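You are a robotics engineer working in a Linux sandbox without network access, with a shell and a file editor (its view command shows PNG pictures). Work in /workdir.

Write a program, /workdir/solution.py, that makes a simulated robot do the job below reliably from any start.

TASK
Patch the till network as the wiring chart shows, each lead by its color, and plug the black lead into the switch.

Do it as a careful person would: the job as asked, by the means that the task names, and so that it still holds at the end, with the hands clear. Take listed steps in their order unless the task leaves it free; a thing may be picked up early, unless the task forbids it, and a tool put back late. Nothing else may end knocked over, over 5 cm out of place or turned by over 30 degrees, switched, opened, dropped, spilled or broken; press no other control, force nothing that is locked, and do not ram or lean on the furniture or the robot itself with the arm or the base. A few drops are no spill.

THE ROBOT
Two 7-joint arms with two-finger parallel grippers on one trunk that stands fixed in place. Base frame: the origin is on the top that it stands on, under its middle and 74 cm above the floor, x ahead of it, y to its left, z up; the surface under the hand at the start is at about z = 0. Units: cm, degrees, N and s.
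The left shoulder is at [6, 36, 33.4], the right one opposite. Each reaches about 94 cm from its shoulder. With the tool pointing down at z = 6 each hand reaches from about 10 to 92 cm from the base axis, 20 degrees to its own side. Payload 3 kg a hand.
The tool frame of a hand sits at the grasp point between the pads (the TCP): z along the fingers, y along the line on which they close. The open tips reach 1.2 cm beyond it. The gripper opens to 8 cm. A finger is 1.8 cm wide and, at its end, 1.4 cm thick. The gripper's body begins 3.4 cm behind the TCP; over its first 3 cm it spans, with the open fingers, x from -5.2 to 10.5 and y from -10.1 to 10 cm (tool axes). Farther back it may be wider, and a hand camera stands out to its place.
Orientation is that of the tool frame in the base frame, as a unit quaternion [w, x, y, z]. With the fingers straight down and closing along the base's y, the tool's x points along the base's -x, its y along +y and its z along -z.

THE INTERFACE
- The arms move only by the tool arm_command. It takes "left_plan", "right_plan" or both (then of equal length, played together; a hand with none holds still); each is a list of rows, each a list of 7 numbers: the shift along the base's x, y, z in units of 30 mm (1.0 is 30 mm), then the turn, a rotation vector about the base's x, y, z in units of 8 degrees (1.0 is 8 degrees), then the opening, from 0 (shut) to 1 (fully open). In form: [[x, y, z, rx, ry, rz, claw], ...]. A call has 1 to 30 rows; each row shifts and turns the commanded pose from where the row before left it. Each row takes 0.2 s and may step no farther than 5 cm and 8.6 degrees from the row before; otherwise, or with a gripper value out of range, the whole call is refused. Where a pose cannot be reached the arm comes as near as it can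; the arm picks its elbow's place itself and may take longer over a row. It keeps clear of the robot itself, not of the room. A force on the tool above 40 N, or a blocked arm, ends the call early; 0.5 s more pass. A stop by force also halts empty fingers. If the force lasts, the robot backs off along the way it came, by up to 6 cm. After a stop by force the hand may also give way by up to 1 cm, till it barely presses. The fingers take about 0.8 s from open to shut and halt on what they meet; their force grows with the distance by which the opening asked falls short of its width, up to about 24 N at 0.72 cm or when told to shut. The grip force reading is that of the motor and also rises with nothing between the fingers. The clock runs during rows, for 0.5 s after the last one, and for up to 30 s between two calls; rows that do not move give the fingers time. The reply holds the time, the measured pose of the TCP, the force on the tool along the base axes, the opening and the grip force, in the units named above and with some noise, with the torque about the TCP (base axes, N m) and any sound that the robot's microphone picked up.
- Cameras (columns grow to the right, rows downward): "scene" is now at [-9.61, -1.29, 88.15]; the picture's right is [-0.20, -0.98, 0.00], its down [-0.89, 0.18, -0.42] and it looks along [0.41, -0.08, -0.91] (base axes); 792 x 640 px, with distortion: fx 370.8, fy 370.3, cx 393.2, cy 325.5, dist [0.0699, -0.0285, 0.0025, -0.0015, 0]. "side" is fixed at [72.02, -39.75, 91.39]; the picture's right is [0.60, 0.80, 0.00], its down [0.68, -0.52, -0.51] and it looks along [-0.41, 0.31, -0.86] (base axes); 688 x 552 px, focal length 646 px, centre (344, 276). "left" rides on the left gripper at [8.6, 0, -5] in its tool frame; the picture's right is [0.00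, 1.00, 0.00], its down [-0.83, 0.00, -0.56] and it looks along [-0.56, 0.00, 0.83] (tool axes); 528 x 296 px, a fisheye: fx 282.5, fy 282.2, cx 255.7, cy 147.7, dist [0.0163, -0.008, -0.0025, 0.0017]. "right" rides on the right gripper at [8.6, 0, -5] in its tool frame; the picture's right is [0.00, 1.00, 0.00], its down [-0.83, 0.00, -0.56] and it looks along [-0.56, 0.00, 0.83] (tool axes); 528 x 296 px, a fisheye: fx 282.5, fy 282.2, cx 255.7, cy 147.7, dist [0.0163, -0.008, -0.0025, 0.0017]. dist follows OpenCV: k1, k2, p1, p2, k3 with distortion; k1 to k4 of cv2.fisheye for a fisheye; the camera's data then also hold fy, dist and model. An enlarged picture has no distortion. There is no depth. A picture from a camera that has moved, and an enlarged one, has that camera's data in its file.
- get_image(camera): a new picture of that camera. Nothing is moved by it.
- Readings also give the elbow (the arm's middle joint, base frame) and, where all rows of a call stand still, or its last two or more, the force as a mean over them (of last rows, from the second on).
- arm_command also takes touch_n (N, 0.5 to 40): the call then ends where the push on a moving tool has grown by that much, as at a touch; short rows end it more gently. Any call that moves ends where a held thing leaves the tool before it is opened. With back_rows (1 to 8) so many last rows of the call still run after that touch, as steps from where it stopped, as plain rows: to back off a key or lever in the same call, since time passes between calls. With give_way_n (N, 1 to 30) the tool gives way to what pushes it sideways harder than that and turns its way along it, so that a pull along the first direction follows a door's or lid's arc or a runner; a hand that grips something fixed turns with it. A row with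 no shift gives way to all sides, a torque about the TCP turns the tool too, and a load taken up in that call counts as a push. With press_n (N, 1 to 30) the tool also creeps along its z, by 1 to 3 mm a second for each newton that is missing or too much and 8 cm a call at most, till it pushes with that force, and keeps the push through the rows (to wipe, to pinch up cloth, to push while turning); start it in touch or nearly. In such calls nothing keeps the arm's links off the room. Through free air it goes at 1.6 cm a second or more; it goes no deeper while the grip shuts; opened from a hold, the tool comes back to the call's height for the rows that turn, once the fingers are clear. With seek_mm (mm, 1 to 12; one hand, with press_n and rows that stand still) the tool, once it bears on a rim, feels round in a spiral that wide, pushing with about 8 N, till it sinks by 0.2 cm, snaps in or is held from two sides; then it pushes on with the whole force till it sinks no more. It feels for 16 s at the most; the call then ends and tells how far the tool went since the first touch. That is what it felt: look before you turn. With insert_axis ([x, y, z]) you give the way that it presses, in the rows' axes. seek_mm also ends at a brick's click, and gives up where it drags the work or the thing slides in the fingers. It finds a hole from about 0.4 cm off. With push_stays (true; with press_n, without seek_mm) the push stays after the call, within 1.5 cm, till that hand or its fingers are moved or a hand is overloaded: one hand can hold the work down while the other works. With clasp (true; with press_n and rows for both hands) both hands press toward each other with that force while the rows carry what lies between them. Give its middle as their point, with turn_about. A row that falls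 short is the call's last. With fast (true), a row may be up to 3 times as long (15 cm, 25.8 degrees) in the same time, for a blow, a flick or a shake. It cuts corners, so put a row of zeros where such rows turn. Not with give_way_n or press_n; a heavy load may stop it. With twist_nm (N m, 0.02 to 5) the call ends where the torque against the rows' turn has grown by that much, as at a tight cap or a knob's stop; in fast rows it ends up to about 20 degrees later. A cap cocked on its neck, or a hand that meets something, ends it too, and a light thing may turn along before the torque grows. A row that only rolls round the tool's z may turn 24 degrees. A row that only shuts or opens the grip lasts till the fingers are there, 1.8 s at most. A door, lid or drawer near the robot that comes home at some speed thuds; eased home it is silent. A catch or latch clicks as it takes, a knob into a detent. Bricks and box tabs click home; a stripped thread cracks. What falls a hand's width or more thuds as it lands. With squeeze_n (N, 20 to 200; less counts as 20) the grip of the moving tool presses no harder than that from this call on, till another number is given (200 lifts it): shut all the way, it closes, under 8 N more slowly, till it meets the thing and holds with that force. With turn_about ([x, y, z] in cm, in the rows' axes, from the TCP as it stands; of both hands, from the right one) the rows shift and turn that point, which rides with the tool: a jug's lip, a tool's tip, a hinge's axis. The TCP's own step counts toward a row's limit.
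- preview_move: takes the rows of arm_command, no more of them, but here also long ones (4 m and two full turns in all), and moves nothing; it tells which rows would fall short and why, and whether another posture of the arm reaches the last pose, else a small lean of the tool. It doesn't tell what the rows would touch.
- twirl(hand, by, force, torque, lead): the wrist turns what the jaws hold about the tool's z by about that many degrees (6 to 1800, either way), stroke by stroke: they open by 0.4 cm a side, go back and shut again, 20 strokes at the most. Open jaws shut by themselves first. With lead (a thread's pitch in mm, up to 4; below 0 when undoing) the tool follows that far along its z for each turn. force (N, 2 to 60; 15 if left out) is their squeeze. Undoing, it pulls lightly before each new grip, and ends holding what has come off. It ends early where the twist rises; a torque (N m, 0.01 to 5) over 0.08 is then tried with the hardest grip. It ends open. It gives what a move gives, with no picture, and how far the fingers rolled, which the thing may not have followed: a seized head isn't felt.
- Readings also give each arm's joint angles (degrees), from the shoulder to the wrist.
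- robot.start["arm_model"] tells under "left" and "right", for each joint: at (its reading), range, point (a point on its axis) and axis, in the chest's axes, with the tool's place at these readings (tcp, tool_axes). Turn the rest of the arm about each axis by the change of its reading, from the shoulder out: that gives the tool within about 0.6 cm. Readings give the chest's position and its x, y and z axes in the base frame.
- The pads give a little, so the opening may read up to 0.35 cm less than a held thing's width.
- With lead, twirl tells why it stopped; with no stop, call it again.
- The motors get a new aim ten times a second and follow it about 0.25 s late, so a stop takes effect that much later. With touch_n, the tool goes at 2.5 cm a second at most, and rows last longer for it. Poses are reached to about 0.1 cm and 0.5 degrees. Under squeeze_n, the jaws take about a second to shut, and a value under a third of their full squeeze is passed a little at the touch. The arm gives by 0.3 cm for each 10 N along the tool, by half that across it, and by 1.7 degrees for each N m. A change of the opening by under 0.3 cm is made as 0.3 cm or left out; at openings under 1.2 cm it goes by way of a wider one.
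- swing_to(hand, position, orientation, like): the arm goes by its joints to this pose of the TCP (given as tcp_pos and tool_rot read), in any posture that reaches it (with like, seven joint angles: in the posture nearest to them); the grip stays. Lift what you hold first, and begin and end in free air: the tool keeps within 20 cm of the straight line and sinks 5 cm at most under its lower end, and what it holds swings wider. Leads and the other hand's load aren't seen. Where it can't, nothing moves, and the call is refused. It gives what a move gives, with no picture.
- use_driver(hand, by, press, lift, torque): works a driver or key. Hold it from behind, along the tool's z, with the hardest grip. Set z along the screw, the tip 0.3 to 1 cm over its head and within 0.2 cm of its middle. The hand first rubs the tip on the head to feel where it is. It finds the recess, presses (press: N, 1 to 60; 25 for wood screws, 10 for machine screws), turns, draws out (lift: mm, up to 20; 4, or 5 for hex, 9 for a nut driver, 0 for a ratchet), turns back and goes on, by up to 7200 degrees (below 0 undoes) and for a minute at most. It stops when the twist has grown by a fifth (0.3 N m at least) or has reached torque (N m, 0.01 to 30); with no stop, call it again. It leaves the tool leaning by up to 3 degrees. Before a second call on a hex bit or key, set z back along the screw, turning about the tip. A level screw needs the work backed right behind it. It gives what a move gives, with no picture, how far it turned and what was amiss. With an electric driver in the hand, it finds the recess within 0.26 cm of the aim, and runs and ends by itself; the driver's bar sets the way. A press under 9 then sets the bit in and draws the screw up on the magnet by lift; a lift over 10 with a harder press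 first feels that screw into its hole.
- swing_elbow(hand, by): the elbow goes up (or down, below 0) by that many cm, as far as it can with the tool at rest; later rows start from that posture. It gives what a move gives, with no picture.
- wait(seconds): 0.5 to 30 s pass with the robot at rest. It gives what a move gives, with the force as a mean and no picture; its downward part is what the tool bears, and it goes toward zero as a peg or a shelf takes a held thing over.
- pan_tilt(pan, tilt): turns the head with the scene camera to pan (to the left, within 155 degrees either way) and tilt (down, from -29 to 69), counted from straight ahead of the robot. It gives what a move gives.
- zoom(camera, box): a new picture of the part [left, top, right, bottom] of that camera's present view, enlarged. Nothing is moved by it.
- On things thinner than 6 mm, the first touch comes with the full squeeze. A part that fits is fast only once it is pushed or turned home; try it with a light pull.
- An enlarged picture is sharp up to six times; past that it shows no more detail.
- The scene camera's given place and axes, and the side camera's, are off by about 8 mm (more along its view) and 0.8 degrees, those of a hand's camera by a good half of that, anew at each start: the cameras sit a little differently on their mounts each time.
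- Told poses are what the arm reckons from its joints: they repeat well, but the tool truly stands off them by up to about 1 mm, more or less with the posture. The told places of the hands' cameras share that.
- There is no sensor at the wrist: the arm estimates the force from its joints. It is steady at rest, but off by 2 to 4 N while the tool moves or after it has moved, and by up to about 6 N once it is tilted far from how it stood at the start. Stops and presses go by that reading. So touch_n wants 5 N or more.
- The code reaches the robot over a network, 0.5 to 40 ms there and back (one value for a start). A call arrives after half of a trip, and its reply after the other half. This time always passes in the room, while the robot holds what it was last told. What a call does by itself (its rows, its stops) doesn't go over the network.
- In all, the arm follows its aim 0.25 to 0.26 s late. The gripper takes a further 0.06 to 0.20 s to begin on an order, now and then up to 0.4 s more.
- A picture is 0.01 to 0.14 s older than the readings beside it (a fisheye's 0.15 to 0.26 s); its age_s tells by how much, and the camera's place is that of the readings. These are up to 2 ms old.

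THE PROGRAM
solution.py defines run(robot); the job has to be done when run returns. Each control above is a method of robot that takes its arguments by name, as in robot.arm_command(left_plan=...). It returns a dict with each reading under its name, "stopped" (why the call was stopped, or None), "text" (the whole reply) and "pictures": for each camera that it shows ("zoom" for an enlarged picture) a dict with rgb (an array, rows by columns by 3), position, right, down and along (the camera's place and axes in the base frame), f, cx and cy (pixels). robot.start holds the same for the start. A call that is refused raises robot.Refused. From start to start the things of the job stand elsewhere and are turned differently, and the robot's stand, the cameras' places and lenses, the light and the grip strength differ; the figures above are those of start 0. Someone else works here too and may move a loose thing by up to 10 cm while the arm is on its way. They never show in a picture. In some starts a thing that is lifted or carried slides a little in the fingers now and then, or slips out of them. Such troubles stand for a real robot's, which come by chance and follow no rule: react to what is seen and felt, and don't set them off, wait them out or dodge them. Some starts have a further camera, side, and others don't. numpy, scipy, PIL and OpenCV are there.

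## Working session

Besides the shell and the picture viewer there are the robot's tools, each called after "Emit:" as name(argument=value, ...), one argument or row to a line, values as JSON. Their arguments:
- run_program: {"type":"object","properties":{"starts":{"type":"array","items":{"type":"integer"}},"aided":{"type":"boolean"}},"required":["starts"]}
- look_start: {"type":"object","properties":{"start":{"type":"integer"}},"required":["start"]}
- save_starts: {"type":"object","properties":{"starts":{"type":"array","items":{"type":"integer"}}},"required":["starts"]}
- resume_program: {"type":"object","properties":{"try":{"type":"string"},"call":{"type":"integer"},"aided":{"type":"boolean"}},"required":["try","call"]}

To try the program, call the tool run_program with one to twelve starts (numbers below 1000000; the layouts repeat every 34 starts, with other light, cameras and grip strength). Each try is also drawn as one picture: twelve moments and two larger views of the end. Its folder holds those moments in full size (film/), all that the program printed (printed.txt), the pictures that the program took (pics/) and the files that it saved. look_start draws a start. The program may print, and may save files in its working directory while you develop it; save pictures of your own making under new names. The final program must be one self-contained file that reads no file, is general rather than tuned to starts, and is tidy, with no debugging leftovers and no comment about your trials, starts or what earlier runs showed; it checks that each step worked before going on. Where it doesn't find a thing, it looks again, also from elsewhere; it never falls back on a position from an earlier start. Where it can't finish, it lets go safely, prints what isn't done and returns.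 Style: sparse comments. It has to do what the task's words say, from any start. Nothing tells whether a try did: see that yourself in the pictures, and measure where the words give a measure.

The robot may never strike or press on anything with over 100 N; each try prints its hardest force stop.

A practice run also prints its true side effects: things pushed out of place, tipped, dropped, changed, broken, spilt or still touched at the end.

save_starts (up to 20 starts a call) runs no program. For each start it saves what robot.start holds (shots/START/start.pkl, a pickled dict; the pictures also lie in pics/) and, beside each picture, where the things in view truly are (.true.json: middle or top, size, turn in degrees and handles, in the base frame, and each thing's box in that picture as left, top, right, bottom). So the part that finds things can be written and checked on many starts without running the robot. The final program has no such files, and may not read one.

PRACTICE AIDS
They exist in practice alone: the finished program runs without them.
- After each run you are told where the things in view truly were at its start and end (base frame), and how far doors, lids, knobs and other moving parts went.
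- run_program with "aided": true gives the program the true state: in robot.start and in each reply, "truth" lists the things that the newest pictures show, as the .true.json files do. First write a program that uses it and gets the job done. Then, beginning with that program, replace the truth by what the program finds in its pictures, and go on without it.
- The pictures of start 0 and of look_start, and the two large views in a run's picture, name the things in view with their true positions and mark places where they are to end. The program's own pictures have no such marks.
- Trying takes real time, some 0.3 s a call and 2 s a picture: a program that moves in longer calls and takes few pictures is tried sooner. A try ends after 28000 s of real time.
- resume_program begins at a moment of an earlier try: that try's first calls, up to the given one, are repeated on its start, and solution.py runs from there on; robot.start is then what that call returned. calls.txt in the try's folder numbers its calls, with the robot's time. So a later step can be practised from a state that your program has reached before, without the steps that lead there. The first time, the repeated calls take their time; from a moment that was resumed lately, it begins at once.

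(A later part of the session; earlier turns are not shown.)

View /workdir/tmp/a.png

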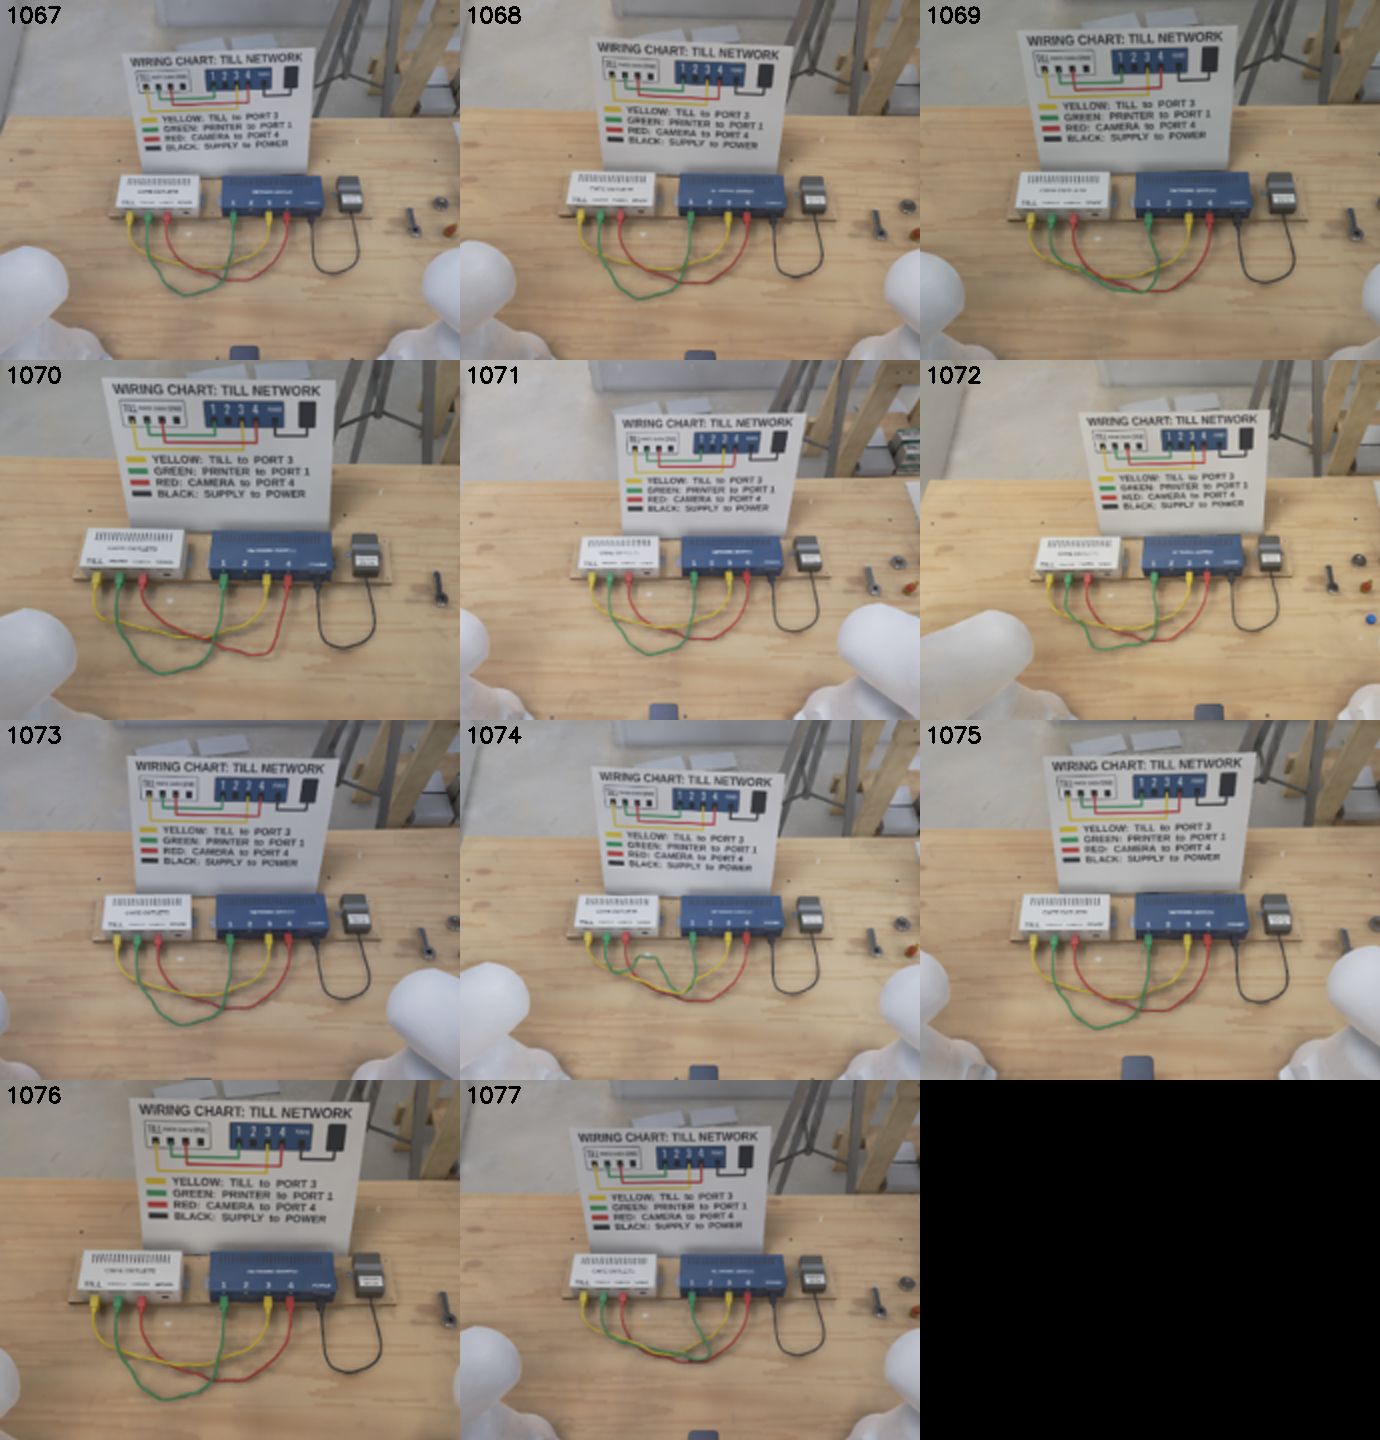

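Emit:
run_program(
  starts=[1078,1079,1080,1081,1082,1083,1084,1085,1086,1087,1088],
  aided=false,
)

```text
start 1078: the program ran to its end; ended at 570 s after 316 calls; force stops 0; side effects: none; picture: runs/046_start1078/film.png
truly, at the start (base frame, cm): yellow patch lead middle [36.5, 8.0, 0.5]; yellow plug middle [32.7, 31.2, 0.7], turned 18.0 degrees; yellow plug middle [36.8, -15.9, 0.7], turned -178.0 degrees; green patch lead middle [20.3, 2.7, 0.3]; green plug middle [19.6, 26.6, 0.7], turned 2.0 degrees; green plug middle [20.9, -21.2, 0.7], turned -178.0 degrees; red patch lead middle [35.0, 16.4, 0.3]; red plug middle [39.9, 39.6, 0.7], turned -5.0 degrees; red plug middle [29.4, -6.7, 0.7], turned 169.0 degrees; black power lead middle [29.8, -30.7, 0.6]; black plug middle [32.1, -26.9, 0.7], turned -76.0 degrees; wiring chart middle [61.3, 3.3, 13.3], turned -87.0 degrees; faucet lever middle [38.6, -40.2, 0.8], turned 0.0 degrees; chrome spout nut middle [43.6, -48.0, 0.6], turned -90.0 degrees; red valve cartridge middle [35.8, -48.0, 2.7], turned -70.0 degrees; chrome valve cover middle [43.6, -55.5, 1.6], turned -90.0 degrees
truly, at the end (base frame, cm): yellow patch lead middle [29.6, 10.2, 1.8]; yellow plug middle [38.9, 27.1, 3.4], turned -88.0 degrees; yellow plug middle [38.9, -5.7, 3.4], turned -92.0 degrees; green patch lead middle [26.8, 12.0, 1.8]; green plug middle [38.9, 22.7, 3.4], turned -90.0 degrees; green plug middle [38.9, 2.7, 3.4], turned -90.0 degrees; red patch lead middle [28.9, 5.8, 1.6]; red plug middle [38.8, 18.3, 3.4], turned -91.0 degrees; red plug middle [38.9, -9.9, 3.4], turned -90.0 degrees; black power lead middle [31.1, -21.5, 1.5]; black plug middle [38.7, -15.7, 3.4], turned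 -90.0 degrees; chrome valve cover middle [43.6, -55.5, 1.6], turned -90.0 degrees; bonnet nut middle [35.8, -55.5, 0.8], turned -90.0 degrees; swing spout middle [24.5, -77.8, 3.5], turned 0.0 degrees; rubber valve seat middle [28.0, -55.5, 0.8], turned -90.0 degrees; white bearing ring middle [26.0, -62.5, 0.4], turned -90.0 degrees
truly, parts that move: line laser power switch turns from 0 (shut) to 50 (open) degrees: -0 at the start, -0 to -0 on the way, -0 at the end
All leads are plugged in as the chart shows.

start 1079: the program ran to its end; ended at 765 s after 392 calls; force stops 0; side effects: none; picture: runs/046_start1079/film.png
truly, at the start (base frame, cm): yellow patch lead middle [22.2, -3.0, 0.3]; yellow plug middle [24.5, 20.6, 0.7], turned 1.0 degrees; yellow plug middle [19.9, -26.6, 0.7], turned 179.0 degrees; green patch lead middle [23.2, 3.6, 0.5]; green plug middle [20.2, 27.3, 0.7], turned 1.0 degrees; green plug middle [25.6, -20.2, 0.7], turned -179.0 degrees; red patch lead middle [31.7, 10.8, 0.3]; red plug middle [28.6, 34.5, 0.7], turned 7.0 degrees; red plug middle [34.7, -12.9, 0.7], turned -173.0 degrees; black power lead middle [30.9, -31.0, 0.6]; black plug middle [33.9, -26.0, 0.7], turned -62.0 degrees; wiring chart middle [61.0, 2.2, 13.3], turned -92.0 degrees; faucet lever middle [38.6, -40.2, 0.8], turned 0.0 degrees; chrome spout nut middle [43.6, -48.0, 0.6], turned -90.0 degrees; red valve cartridge middle [35.8, -48.0, 2.7], turned -70.0 degrees
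truly, at the end (base frame, cm): yellow patch lead middle [29.5, 10.8, 2.6]; yellow plug middle [38.9, 27.1, 3.4], turned 91.0 degrees; yellow plug middle [38.9, -5.7, 3.4], turned 90.0 degrees; green patch lead middle [26.8, 12.0, 1.6]; green plug middle [38.9, 22.7, 3.4], turned -90.0 degrees; green plug middle [38.9, 2.7, 3.4], turned -89.0 degrees; red patch lead middle [28.2, 4.0, 1.6]; red plug middle [38.9, 18.3, 3.4], turned -90.0 degrees; red plug middle [38.9, -9.9, 3.4], turned -91.0 degrees; black power lead middle [31.1, -21.5, 1.4]; black plug middle [38.7, -15.7, 3.4], turned -90.0 degrees; chrome valve cover middle [43.6, -55.5, 1.6], turned -90.0 degrees; bonnet nut middle [35.8, -55.5, 0.8], turned -90.0 degrees; swing spout middle [24.5, -77.8, 3.5], turned 0.0 degrees; rubber valve seat middle [28.0, -55.5, 0.8], turned -90.0 degrees; white bearing ring middle [26.0, -62.5, 0.4], turned -90.0 degrees
truly, parts that move: line laser power switch turns from 0 (shut) to 50 (open) degrees: -0 at the start, -0 to -0 on the way, -0 at the end
the yellow lead cannot be taken that way; looking again
the yellow plug lies on its side; looking again
All leads are plugged in as the chart shows.

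start 1080: the program ran to its end; ended at 771 s after 417 calls; force stops 1, the hardest at 40 N; side effects: none; picture: runs/046_start1080/film.png
truly, at the start (base frame, cm): yellow patch lead middle [32.9, 9.8, 0.3]; yellow plug middle [26.7, 32.9, 0.7], turned 11.0 degrees; yellow plug middle [36.9, -13.7, 0.7], turned -179.0 degrees; green patch lead middle [16.9, -1.2, 0.3]; green plug middle [11.2, 22.0, 0.7], turned 14.0 degrees; green plug middle [22.4, -24.4, 0.7], turned -166.0 degrees; red patch lead middle [31.5, 4.9, 0.5]; red plug middle [34.1, 28.2, 0.7], turned 4.0 degrees; red plug middle [25.1, -18.1, 0.7], turned 165.0 degrees; black power lead middle [30.3, -27.9, 0.6]; black plug middle [34.2, -20.6, 0.7], turned -62.0 degrees; wiring chart middle [60.9, -6.7, 13.3], turned -91.0 degrees; faucet lever middle [38.6, -40.2, 0.8], turned 0.0 degrees; chrome spout nut middle [43.6, -48.0, 0.6], turned -90.0 degrees; red valve cartridge middle [35.8, -48.0, 2.7], turned -70.0 degrees; chrome valve cover middle [43.6, -55.5, 1.6], turned -90.0 degrees
truly, at the end (base frame, cm): yellow patch lead middle [29.6, 10.5, 1.6]; yellow plug middle [38.9, 27.1, 3.4], turned -89.0 degrees; yellow plug middle [38.9, -5.7, 3.4], turned -91.0 degrees; green patch lead middle [26.8, 11.9, 4.0]; green plug middle [38.9, 22.7, 3.4], turned -89.0 degrees; green plug middle [38.9, 2.7, 3.4], turned -90.0 degrees; red patch lead middle [29.7, 2.0, 2.0]; red plug middle [38.9, 18.3, 3.4], turned -89.0 degrees; red plug middle [38.9, -9.9, 3.4], turned -91.0 degrees; black power lead middle [31.1, -22.0, 1.4]; black plug middle [38.7, -15.7, 3.4], turned -90.0 degrees; chrome valve cover middle [43.6, -55.5, 1.6], turned -90.0 degrees; bonnet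 nut middle [35.8, -55.5, 0.8], turned -90.0 degrees; swing spout middle [24.5, -77.8, 3.5], turned 0.0 degrees; rubber valve seat middle [28.0, -55.5, 0.8], turned -90.0 degrees; white bearing ring middle [26.0, -62.5, 0.4], turned -90.0 degrees
truly, parts that move: line laser power switch turns from 0 (shut) to 50 (open) degrees: -0 at the start, -0 to -0 on the way, -0 at the end
the fingers did not close on the red lead alone; looking again
the red lead cannot be taken that way; looking again
All leads are plugged in as the chart shows.

start 1081: the program ran to its end; ended at 1052 s after 529 calls; force stops 0; side effects: none; picture: runs/046_start1081/film.png
truly, at the start (base frame, cm): yellow patch lead middle [29.9, 27.3, 0.5]; yellow plug middle [28.8, 51.2, 0.7], turned 0.0 degrees; yellow plug middle [32.0, 3.5, 0.7], turned -176.0 degrees; green patch lead middle [23.6, 27.8, 0.3]; green plug middle [23.2, 51.7, 0.7], turned 1.0 degrees; green plug middle [23.8, 3.9, 0.7], turned -179.0 degrees; red patch lead middle [29.4, 20.2, 0.4]; red plug middle [30.8, 44.0, 0.7], turned -5.0 degrees; red plug middle [29.5, -3.7, 0.7], turned -178.0 degrees; black power lead middle [25.1, -16.4, 0.6]; black plug middle [30.0, -9.6, 0.7], turned -73.0 degrees; wiring chart middle [56.7, 13.5, 13.3], turned -90.0 degrees
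truly, at the end (base frame, cm): yellow patch lead middle [24.5, 20.6, 1.6]; yellow plug middle [33.9, 37.0, 3.4], turned -88.0 degrees; yellow plug middle [33.8, 4.3, 3.4], turned -92.0 degrees; green patch lead middle [21.7, 22.1, 1.7]; green plug middle [33.8, 32.7, 3.4], turned -90.0 degrees; green plug middle [33.9, 12.7, 3.4], turned -89.0 degrees; red patch lead middle [24.7, 12.0, 2.0]; red plug middle [33.9, 28.3, 3.4], turned -89.0 degrees; red plug middle [33.9, 0.1, 3.4], turned -91.0 degrees; black power lead middle [26.1, -12.0, 1.5]; black plug middle [33.7, -5.7, 3.4], turned -90.0 degrees; faucet leaflet middle [55.4, -68.0, 13.3], turned -90.0 degrees; swing spout middle [19.5, -67.8, 3.5], turned 0.0 degrees; chrome valve cover middle [38.6, -45.5, 1.6], turned -90.0 degrees; bonnet nut middle [30.8, -45.5, 0.8], turned -90.0 degrees; white bearing ring middle [21.0, -52.5, 0.4], turned -90.0 degrees
the red lead cannot be taken that way; looking again
the right arm did not arrive (stopped in row 5 (right hand): the held thing left the tool; the commanded pose is now the measured one); looking again
the red lead cannot be taken that way; looking again
the left arm did not arrive (out of reach); looking again
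All leads are plugged in as the chart shows.

start 1082: the program ran to its end; ended at 498 s after 270 calls; force stops 0; side effects: none; picture: runs/046_start1082/film.png
truly, at the start (base frame, cm): yellow patch lead middle [21.3, 1.2, 0.5]; yellow plug middle [12.2, 22.3, 0.7], turned 35.0 degrees; yellow plug middle [19.1, -21.4, 0.7], turned 153.0 degrees; green patch lead middle [15.3, -0.6, 0.3]; green plug middle [20.5, 22.7, 0.7], turned -11.0 degrees; green plug middle [11.3, -24.1, 0.7], turned 171.0 degrees; red patch lead middle [30.3, 11.8, 0.3]; red plug middle [32.4, 35.6, 0.7], turned -5.0 degrees; red plug middle [28.0, -12.0, 0.7], turned 175.0 degrees; black power lead middle [30.8, -31.3, 0.6]; black plug middle [33.5, -26.6, 0.7], turned -64.0 degrees; wiring chart middle [61.4, 2.0, 13.3], turned -90.0 degrees; faucet lever middle [38.6, -40.2, 0.8], turned 0.0 degrees; chrome spout nut middle [43.6, -48.0, 0.6], turned -90.0 degrees; red valve cartridge middle [35.8, -48.0, 2.7], turned -70.0 degrees; chrome valve cover middle [43.6, -55.5, 1.6], turned -90.0 degrees
truly, at the end (base frame, cm): yellow patch lead middle [29.5, 10.6, 2.3]; yellow plug middle [38.9, 27.1, 3.4], turned -89.0 degrees; yellow plug middle [38.9, -5.7, 3.4], turned -90.0 degrees; green patch lead middle [26.7, 12.1, 1.7]; green plug middle [38.9, 22.7, 3.4], turned -89.0 degrees; green plug middle [38.9, 2.7, 3.4], turned -90.0 degrees; red patch lead middle [28.2, 4.0, 1.6]; red plug middle [38.9, 18.3, 3.4], turned -90.0 degrees; red plug middle [38.9, -9.9, 3.4], turned -90.0 degrees; black power lead middle [31.1, -21.5, 1.5]; black plug middle [38.7, -15.7, 3.4], turned -90.0 degrees; chrome valve cover middle [43.6, -55.5, 1.6], turned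 -90.0 degrees; bonnet nut middle [35.8, -55.5, 0.8], turned -90.0 degrees; swing spout middle [24.5, -77.8, 3.5], turned 0.0 degrees; rubber valve seat middle [28.0, -55.5, 0.8], turned -90.0 degrees; white bearing ring middle [26.0, -62.5, 0.4], turned -90.0 degrees
truly, parts that move: line laser power switch turns from 0 (shut) to 50 (open) degrees: -0 at the start, -0 to -0 on the way, -0 at the end
All leads are plugged in as the chart shows.

start 1083: the program ran to its end; ended at 632 s after 336 calls; force stops 0; side effects: none; picture: runs/046_start1083/film.png
truly, at the start (base frame, cm): yellow patch lead middle [29.1, -1.0, 0.5]; yellow plug middle [16.0, 17.8, 0.7], turned 49.0 degrees; yellow plug middle [33.1, -23.9, 0.7], turned 178.0 degrees; green patch lead middle [21.9, -10.2, 0.4]; green plug middle [30.7, 11.7, 1.2], turned -34.0 degrees; green plug middle [18.9, -33.7, 0.7], turned 177.0 degrees; red patch lead middle [27.2, -4.2, 0.3]; red plug middle [29.2, 19.1, 0.7], turned 7.0 degrees; red plug middle [21.4, -27.3, 0.7], turned 167.0 degrees; black power lead middle [29.9, -33.2, 0.6]; black plug middle [33.8, -27.7, 0.7], turned -76.0 degrees; wiring chart middle [61.6, -3.2, 13.3], turned -88.0 degrees; faucet lever middle [38.6, -45.2, 0.8], turned 0.0 degrees; chrome spout nut middle [43.6, -53.0, 0.6], turned -90.0 degrees; red valve cartridge middle [35.8, -53.0, 2.7], turned -70.0 degrees; chrome valve cover middle [43.6, -60.5, 1.6], turned -90.0 degrees
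truly, at the end (base frame, cm): yellow patch lead middle [29.5, 5.6, 1.6]; yellow plug middle [38.9, 22.1, 3.4], turned -88.0 degrees; yellow plug middle [38.8, -10.7, 3.4], turned -92.0 degrees; green patch lead middle [26.7, 7.3, 1.7]; green plug middle [38.9, 17.7, 3.4], turned -90.0 degrees; green plug middle [38.8, -2.3, 3.4], turned -90.0 degrees; red patch lead middle [29.7, -3.1, 1.9]; red plug middle [38.9, 13.3, 3.4], turned -89.0 degrees; red plug middle [38.8, -14.9, 3.4], turned -93.0 degrees; black power lead middle [31.1, -27.0, 1.4]; black plug middle [38.7, -20.7, 3.4], turned -89.0 degrees; chrome valve cover middle [43.6, -60.5, 1.6], turned -90.0 degrees; bonnet nut middle [35.8, -60.5, 0.8], turned -90.0 degrees; red valve cartridge middle [35.8, -53.0, 2.7], turned -70.0 degrees; rubber valve seat middle [28.0, -60.5, 0.8], turned -90.0 degrees; white bearing ring middle [26.0, -67.5, 0.4], turned -90.0 degrees
truly, parts that move: line laser power switch turns from 0 (shut) to 50 (open) degrees: -0 at the start, -0 to -0 on the way, -0 at the end
All leads are plugged in as the chart shows.

start 1084: the program ran to its end; ended at 635 s after 342 calls; force stops 0; side effects: none; picture: runs/046_start1084/film.png
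truly, at the start (base frame, cm): yellow patch lead middle [21.1, 5.8, 0.5]; yellow plug middle [15.9, 29.2, 0.7], turned 10.0 degrees; yellow plug middle [26.0, -17.6, 0.7], turned -171.0 degrees; green patch lead middle [22.1, -0.1, 0.3]; green plug middle [24.7, 23.2, 0.7], turned 5.0 degrees; green plug middle [19.0, -23.4, 0.7], turned -177.0 degrees; red patch lead middle [29.6, 14.3, 0.3]; red plug middle [29.9, 38.2, 0.7], turned -1.0 degrees; red plug middle [29.1, -9.6, 0.7], turned 179.0 degrees; black power lead middle [30.5, -24.8, 0.6]; black plug middle [34.3, -20.2, 0.7], turned -70.0 degrees; wiring chart middle [61.4, 5.5, 13.3], turned -88.0 degrees; faucet lever middle [38.6, -35.2, 0.8], turned 0.0 degrees; chrome spout nut middle [43.6, -43.0, 0.6], turned -90.0 degrees; red valve cartridge middle [35.8, -43.0, 2.7], turned -70.0 degrees; chrome valve cover middle [43.6, -50.5, 1.6], turned -90.0 degrees
truly, at the end (base frame, cm): yellow patch lead middle [29.5, 15.7, 2.1]; yellow plug middle [38.9, 32.1, 3.4], turned -89.0 degrees; yellow plug middle [38.9, -0.7, 3.4], turned -92.0 degrees; green patch lead middle [26.7, 17.2, 1.8]; green plug middle [38.9, 27.7, 3.4], turned -90.0 degrees; green plug middle [38.9, 7.7, 3.4], turned -90.0 degrees; red patch lead middle [28.1, 9.0, 1.6]; red plug middle [38.9, 23.3, 3.4], turned -89.0 degrees; red plug middle [38.9, -4.9, 3.4], turned -92.0 degrees; black power lead middle [31.0, -16.4, 1.4]; black plug middle [38.7, -10.7, 3.4], turned -91.0 degrees; swing spout middle [24.5, -72.8, 3.5], turned 0.0 degrees; chrome valve cover middle [43.6, -50.5, 1.6], turned -90.0 degrees; bonnet nut middle [35.8, -50.5, 0.8], turned -90.0 degrees; white bearing ring middle [26.0, -57.5, 0.4], turned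 -90.0 degrees; faucet leaflet middle [60.4, -73.0, 13.3], turned -90.0 degrees
truly, parts that move: line laser power switch turns from 0 (shut) to 50 (open) degrees: -0 at the start, -0 to -0 on the way, -0 at the end
the left arm did not arrive (stopped in row 8 (left hand): the held thing left the tool; the commanded pose is now the measured one); looking again
All leads are plugged in as the chart shows.

start 1085: the program ran to its end; ended at 729 s after 397 calls; force stops 0; side effects: none; picture: runs/046_start1085/film.png
truly, at the start (base frame, cm): yellow patch lead middle [21.3, -2.0, 0.6]; yellow plug middle [23.5, 21.7, 0.7], turned -7.0 degrees; yellow plug middle [21.6, -25.7, 0.7], turned -173.0 degrees; green patch lead middle [14.7, 0.0, 0.3]; green plug middle [15.8, 23.8, 0.7], turned -3.0 degrees; green plug middle [13.4, -23.9, 0.7], turned 177.0 degrees; red patch lead middle [24.0, 7.3, 0.4]; red plug middle [31.1, 30.1, 0.7], turned -17.0 degrees; red plug middle [18.8, -15.9, 0.7], turned 171.0 degrees; black power lead middle [29.4, -28.5, 0.6]; black plug middle [31.7, -21.6, 0.7], turned -65.0 degrees; wiring chart middle [60.7, 0.2, 13.3], turned -89.0 degrees; chrome spout nut middle [43.6, -48.0, 0.6], turned -90.0 degrees; faucet lever middle [38.6, -40.2, 0.8], turned 0.0 degrees; chrome valve cover middle [43.6, -55.5, 1.6], turned -90.0 degrees; line laser power switch middle [98.4, -31.0, 44.4], turned to -0.0 degrees (shut 0.0, open 50.0)
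truly, at the end (base frame, cm): yellow patch lead middle [29.6, 10.6, 1.8]; yellow plug middle [38.9, 27.1, 3.4], turned -89.0 degrees; yellow plug middle [38.9, -5.7, 3.4], turned -90.0 degrees; green patch lead middle [26.8, 12.2, 1.7]; green plug middle [38.9, 22.7, 3.4], turned -90.0 degrees; green plug middle [38.9, 2.7, 3.4], turned -90.0 degrees; red patch lead middle [29.6, 5.3, 1.7]; red plug middle [38.9, 18.3, 3.4], turned -91.0 degrees; red plug middle [38.8, -9.9, 3.4], turned -89.0 degrees; black power lead middle [31.1, -21.9, 1.5]; black plug middle [38.7, -15.7, 3.4], turned -90.0 degrees; chrome valve cover middle [43.6, -55.5, 1.6], turned -90.0 degrees; bonnet nut middle [35.8, -55.5, 0.8], turned -90.0 degrees; swing spout middle [24.5, -77.8, 3.5], turned 0.0 degrees; rubber valve seat middle [28.0, -55.5, 0.8], turned -90.0 degrees; white bearing ring middle [26.0, -62.5, 0.4], turned -90.0 degrees
truly, parts that move: line laser power switch turns from 0 (shut) to 50 (open) degrees: -0 at the start, -0 to -0 on the way, -0 at the end
the yellow lead cannot be taken that way; looking again
the fingers did not get down to the yellow lead; looking again
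the left arm did not arrive (stopped in row 3 (left hand): the force on the tool changed by as much as was asked; the commanded pose now lies on the row's line, as far along as the tool got); looking again
All leads are plugged in as the chart shows.

start 1086: the program ran to its end; ended at 548 s after 295 calls; force stops 0; side effects: none; picture: runs/046_start1086/film.png
truly, at the start (base frame, cm): yellow patch lead middle [27.0, 4.5, 0.3]; yellow plug middle [27.5, 28.3, 0.7], turned -1.0 degrees; yellow plug middle [26.5, -19.4, 0.7], turned 179.0 degrees; green patch lead middle [21.8, -2.3, 0.3]; green plug middle [24.0, 21.5, 0.7], turned -5.0 degrees; green plug middle [19.5, -26.1, 0.7], turned 175.0 degrees; red patch lead middle [35.2, 14.7, 0.3]; red plug middle [33.4, 38.5, 0.7], turned 4.0 degrees; red plug middle [37.0, -9.2, 0.7], turned -176.0 degrees; black power lead middle [29.6, -27.4, 0.6]; black plug middle [33.2, -20.8, 0.7], turned -72.0 degrees; wiring chart middle [60.8, -0.9, 13.3], turned -92.0 degrees; faucet lever middle [38.6, -40.2, 0.8], turned 0.0 degrees; chrome spout nut middle [43.6, -48.0, 0.6], turned -90.0 degrees; red valve cartridge middle [35.8, -48.0, 2.7], turned -70.0 degrees; chrome valve cover middle [43.6, -55.5, 1.6], turned -90.0 degrees
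truly, at the end (base frame, cm): yellow patch lead middle [29.7, 10.2, 1.6]; yellow plug middle [38.9, 27.1, 3.4], turned -88.0 degrees; yellow plug middle [38.9, -5.7, 3.4], turned -92.0 degrees; green patch lead middle [26.7, 12.3, 1.8]; green plug middle [38.9, 22.7, 3.4], turned -90.0 degrees; green plug middle [38.9, 2.7, 3.4], turned -90.0 degrees; red patch lead middle [28.8, 5.9, 1.8]; red plug middle [38.9, 18.3, 3.4], turned -90.0 degrees; red plug middle [38.9, -9.9, 3.4], turned -91.0 degrees; black power lead middle [31.1, -21.9, 1.4]; black plug middle [38.7, -15.7, 3.4], turned -90.0 degrees; chrome valve cover middle [43.6, -55.5, 1.6], turned -90.0 degrees; bonnet nut middle [35.8, -55.5, 0.8], turned -90.0 degrees; swing spout middle [24.5, -77.8, 3.5], turned 0.0 degrees; rubber valve seat middle [28.0, -55.5, 0.8], turned -90.0 degrees; white bearing ring middle [26.0, -62.5, 0.4], turned -90.0 degrees
truly, parts that move: line laser power switch turns from 0 (shut) to 50 (open) degrees: -0 at the start, -0 to -0 on the way, -0 at the end
All leads are plugged in as the chart shows.

start 1087: the program ran to its end; ended at 484 s after 270 calls; force stops 0; side effects: none; picture: runs/046_start1087/film.png
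truly, at the start (base frame, cm): yellow patch lead middle [23.5, 0.6, 0.5]; yellow plug middle [18.3, 23.9, 0.7], turned 8.0 degrees; yellow plug middle [27.1, -22.9, 0.7], turned 179.0 degrees; green patch lead middle [20.8, -1.7, 0.3]; green plug middle [24.8, 21.8, 0.7], turned -7.0 degrees; green plug middle [18.1, -25.3, 0.7], turned 178.0 degrees; red patch lead middle [33.8, 3.3, 0.3]; red plug middle [33.2, 27.2, 0.7], turned 1.0 degrees; red plug middle [34.4, -20.6, 0.7], turned -179.0 degrees; black power lead middle [30.0, -34.3, 0.6]; black plug middle [33.1, -28.6, 0.7], turned -64.0 degrees; wiring chart middle [60.4, -5.0, 13.3], turned -89.0 degrees; faucet lever middle [38.6, -45.2, 0.8], turned 0.0 degrees; chrome spout nut middle [43.6, -53.0, 0.6], turned -90.0 degrees; red valve cartridge middle [35.8, -53.0, 2.7], turned -70.0 degrees; chrome valve cover middle [43.6, -60.5, 1.6], turned -90.0 degrees
truly, at the end (base frame, cm): yellow patch lead middle [29.4, 5.7, 2.1]; yellow plug middle [38.9, 22.1, 3.4], turned -89.0 degrees; yellow plug middle [38.9, -10.7, 3.4], turned -92.0 degrees; green patch lead middle [26.7, 7.2, 1.8]; green plug middle [38.9, 17.7, 3.4], turned -90.0 degrees; green plug middle [38.9, -2.3, 3.4], turned -90.0 degrees; red patch lead middle [28.1, -1.1, 1.6]; red plug middle [38.9, 13.3, 3.4], turned -89.0 degrees; red plug middle [38.9, -14.9, 3.4], turned -91.0 degrees; black power lead middle [31.1, -26.5, 1.4]; black plug middle [38.7, -20.7, 3.4], turned -90.0 degrees; chrome valve cover middle [43.6, -60.5, 1.6], turned -90.0 degrees; bonnet nut middle [35.8, -60.5, 0.8], turned -90.0 degrees; red valve cartridge middle [35.8, -53.0, 2.7], turned -70.0 degrees; rubber valve seat middle [28.0, -60.5, 0.8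], turned -90.0 degrees; white bearing ring middle [26.0, -67.5, 0.4], turned -90.0 degrees
All leads are plugged in as the chart shows.

start 1088: the program ran to its end; ended at 650 s after 344 calls; force stops 0; side effects: none; picture: runs/046_start1088/film.png
truly, at the start (base frame, cm): yellow patch lead middle [21.3, -5.8, 0.3]; yellow plug middle [16.1, 17.5, 0.7], turned 12.0 degrees; yellow plug middle [26.3, -29.2, 0.7], turned -168.0 degrees; green patch lead middle [30.0, 5.2, 0.5]; green plug middle [23.3, 28.1, 0.7], turned 14.0 degrees; green plug middle [35.1, -18.1, 0.7], turned -174.0 degrees; red patch lead middle [28.3, -1.2, 0.3]; red plug middle [32.5, 21.9, 0.7], turned -24.0 degrees; red plug middle [30.3, -24.9, 0.7], turned -169.0 degrees; black power lead middle [30.1, -41.8, 0.6]; black plug middle [30.6, -37.1, 0.7], turned -62.0 degrees; faucet lever middle [38.6, -50.2, 0.8], turned 0.0 degrees; wiring chart middle [61.6, -11.8, 13.3], turned -88.0 degrees; chrome spout nut middle [43.6, -58.0, 0.6], turned -90.0 degrees; red valve cartridge middle [35.8, -58.0, 2.7], turned -70.0 degrees; chrome valve cover middle [43.6, -65.5, 1.6], turned -90.0 degrees
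truly, at the end (base frame, cm): yellow patch lead middle [29.5, 0.7, 1.8]; yellow plug middle [38.9, 17.1, 3.4], turned -89.0 degrees; yellow plug middle [38.9, -15.7, 3.4], turned -91.0 degrees; green patch lead middle [32.0, 7.4, 1.3]; green plug middle [38.8, 12.8, 3.4], turned -92.0 degrees; green plug middle [38.9, -7.3, 3.4], turned -92.0 degrees; red patch lead middle [29.8, -3.5, 1.6]; red plug middle [38.9, 8.3, 3.4], turned -89.0 degrees; red plug middle [38.8, -19.8, 3.4], turned -92.0 degrees; black power lead middle [31.1, -31.7, 1.6]; black plug middle [38.7, -25.7, 3.4], turned -89.0 degrees; red valve cartridge middle [35.8, -58.0, 2.7], turned -70.0 degrees; chrome valve cover middle [43.6, -65.5, 1.6], turned -90.0 degrees; bonnet nut middle [35.8, -65.5, 0.8], turned -90.0 degrees; rubber valve seat middle [28.0, -65.5, 0.8], turned -90.0 degrees; blue index button middle [28.0, -58.0, 0.6], turned -90.0 degrees
truly, parts that move: line laser power switch turns from 0 (shut) to 50 (open) degrees: -0 at the start, -0 to -0 on the way, -0 at the end
All leads are plugged in as the chart shows.
```

```bash
cd /workdir && md5sum solution.py tmp/final_v2.py runs/046_start1088/solution.py && grep -c "left the tool" runs/04[456]_*/printed.txt | grep -v ':0'; grep -L "All leads are plugged" runs/04[456]_*/printed.txt; python3 - <<'E'
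import glob,os,cv2,numpy as np
tiles=[]
for s in range(1078,1089):
    d=f'runs/046_start{s}'
    last=cv2.imread(sorted(glob.glob(d+'/film/*.png'))[-1])
    h,w=last.shape[:2]
    b=last.astype(int); m=((b[...,0]-b[...,2])>35)&(b[...,0]<170); m[:int(h*.38)]=0; m[int(h*.62):]=0
    n,l,st,c=cv2.connectedComponentsWithStats(m.astype(np.uint8))
    cx,cy=c[1+st[1:,4].argmax()].astype(int)
    crop=last[max(cy-95,0):cy+85,max(cx-135,0):cx+95]
    t=cv2.resize(crop,(460,360),interpolation=cv2.INTER_CUBIC)
    cv2.putText(t,str(s),(5,22),0,0.7,(0,0,0),2)
    tiles.append(t)
tiles.append(tiles[0]*0)
cv2.imwrite('tmp/a.png',np.vstack([np.hstack(tiles[i:i+3]) for i in range(0,12,3)]))
E
```

```text
a4bfe9c3719db1efa8a3ff2696ea42c8  solution.py
a4bfe9c3719db1efa8a3ff2696ea42c8  tmp/final_v2.py
a4bfe9c3719db1efa8a3ff2696ea42c8  runs/046_start1088/solution.py
runs/044_start1056/printed.txt:1
runs/045_start1074/printed.txt:2
runs/045_start1077/printed.txt:1
runs/046_start1081/printed.txt:1
runs/046_start1084/printed.txt:1
```

View /workdir/tmp/a.png

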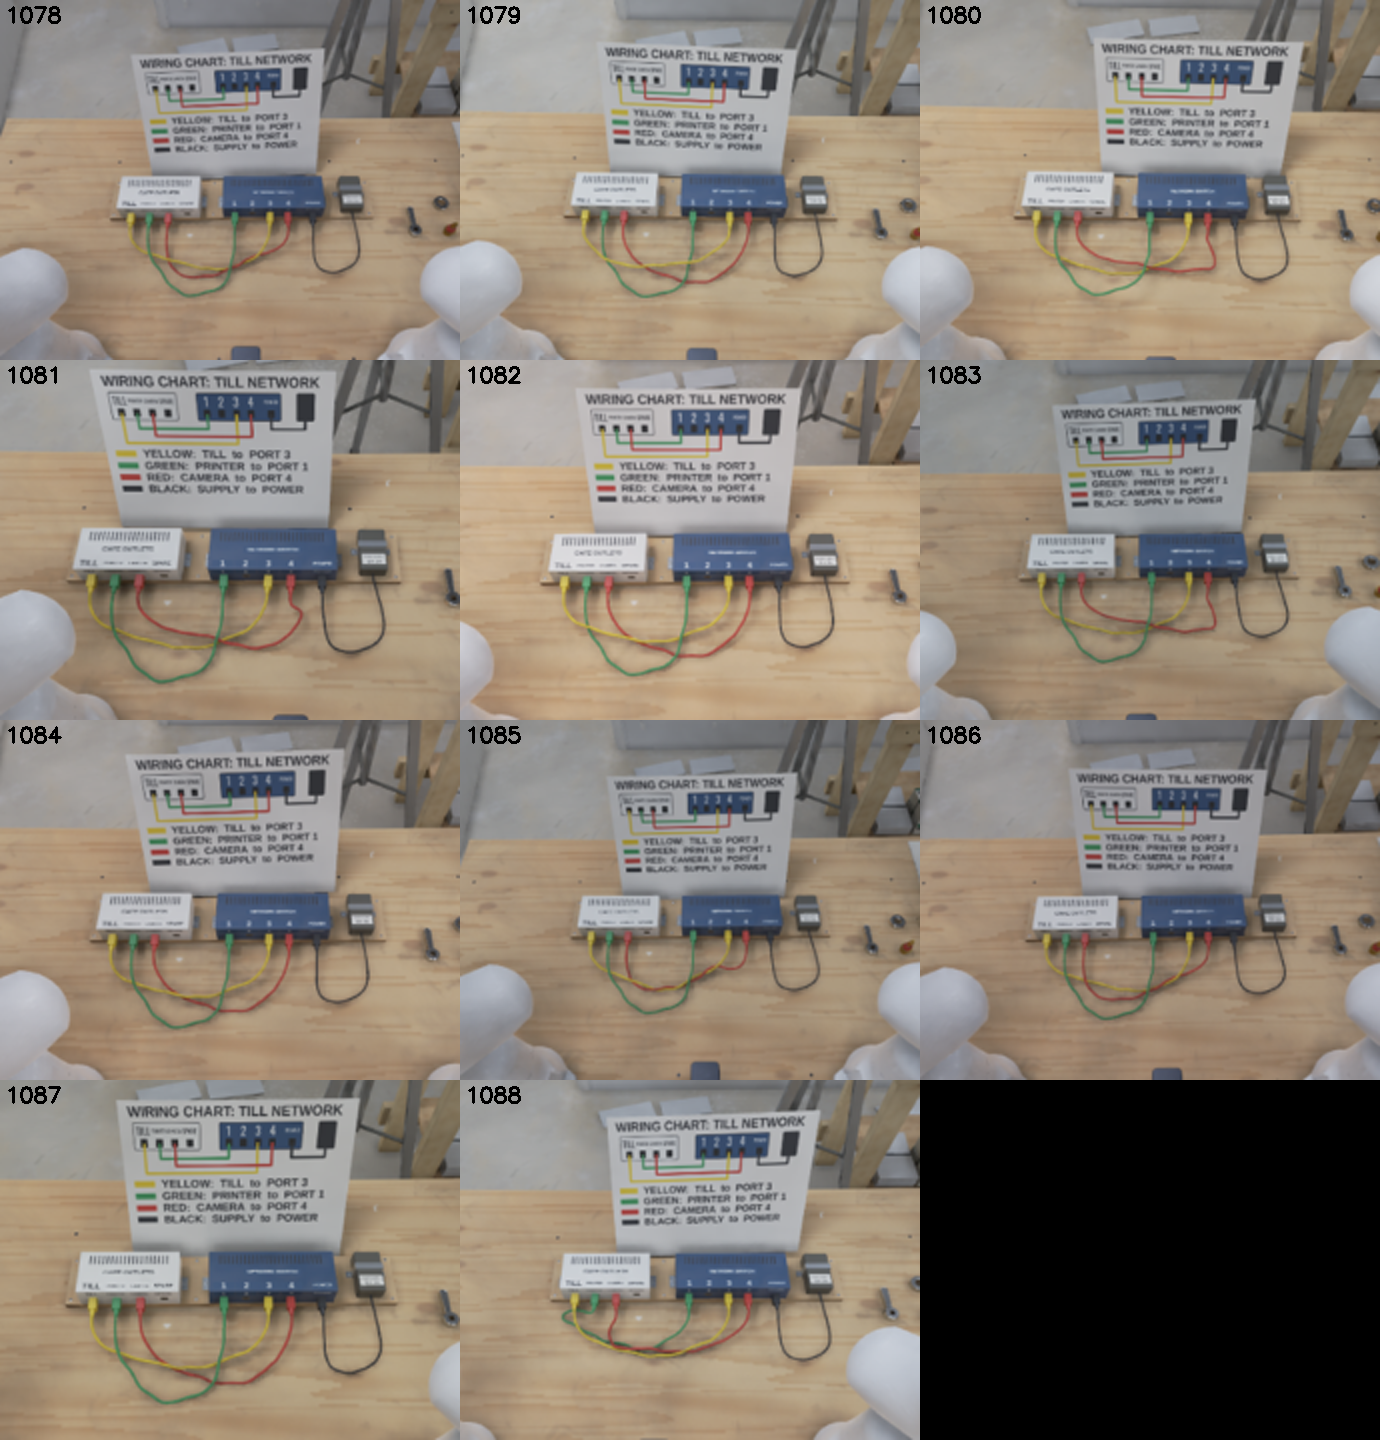

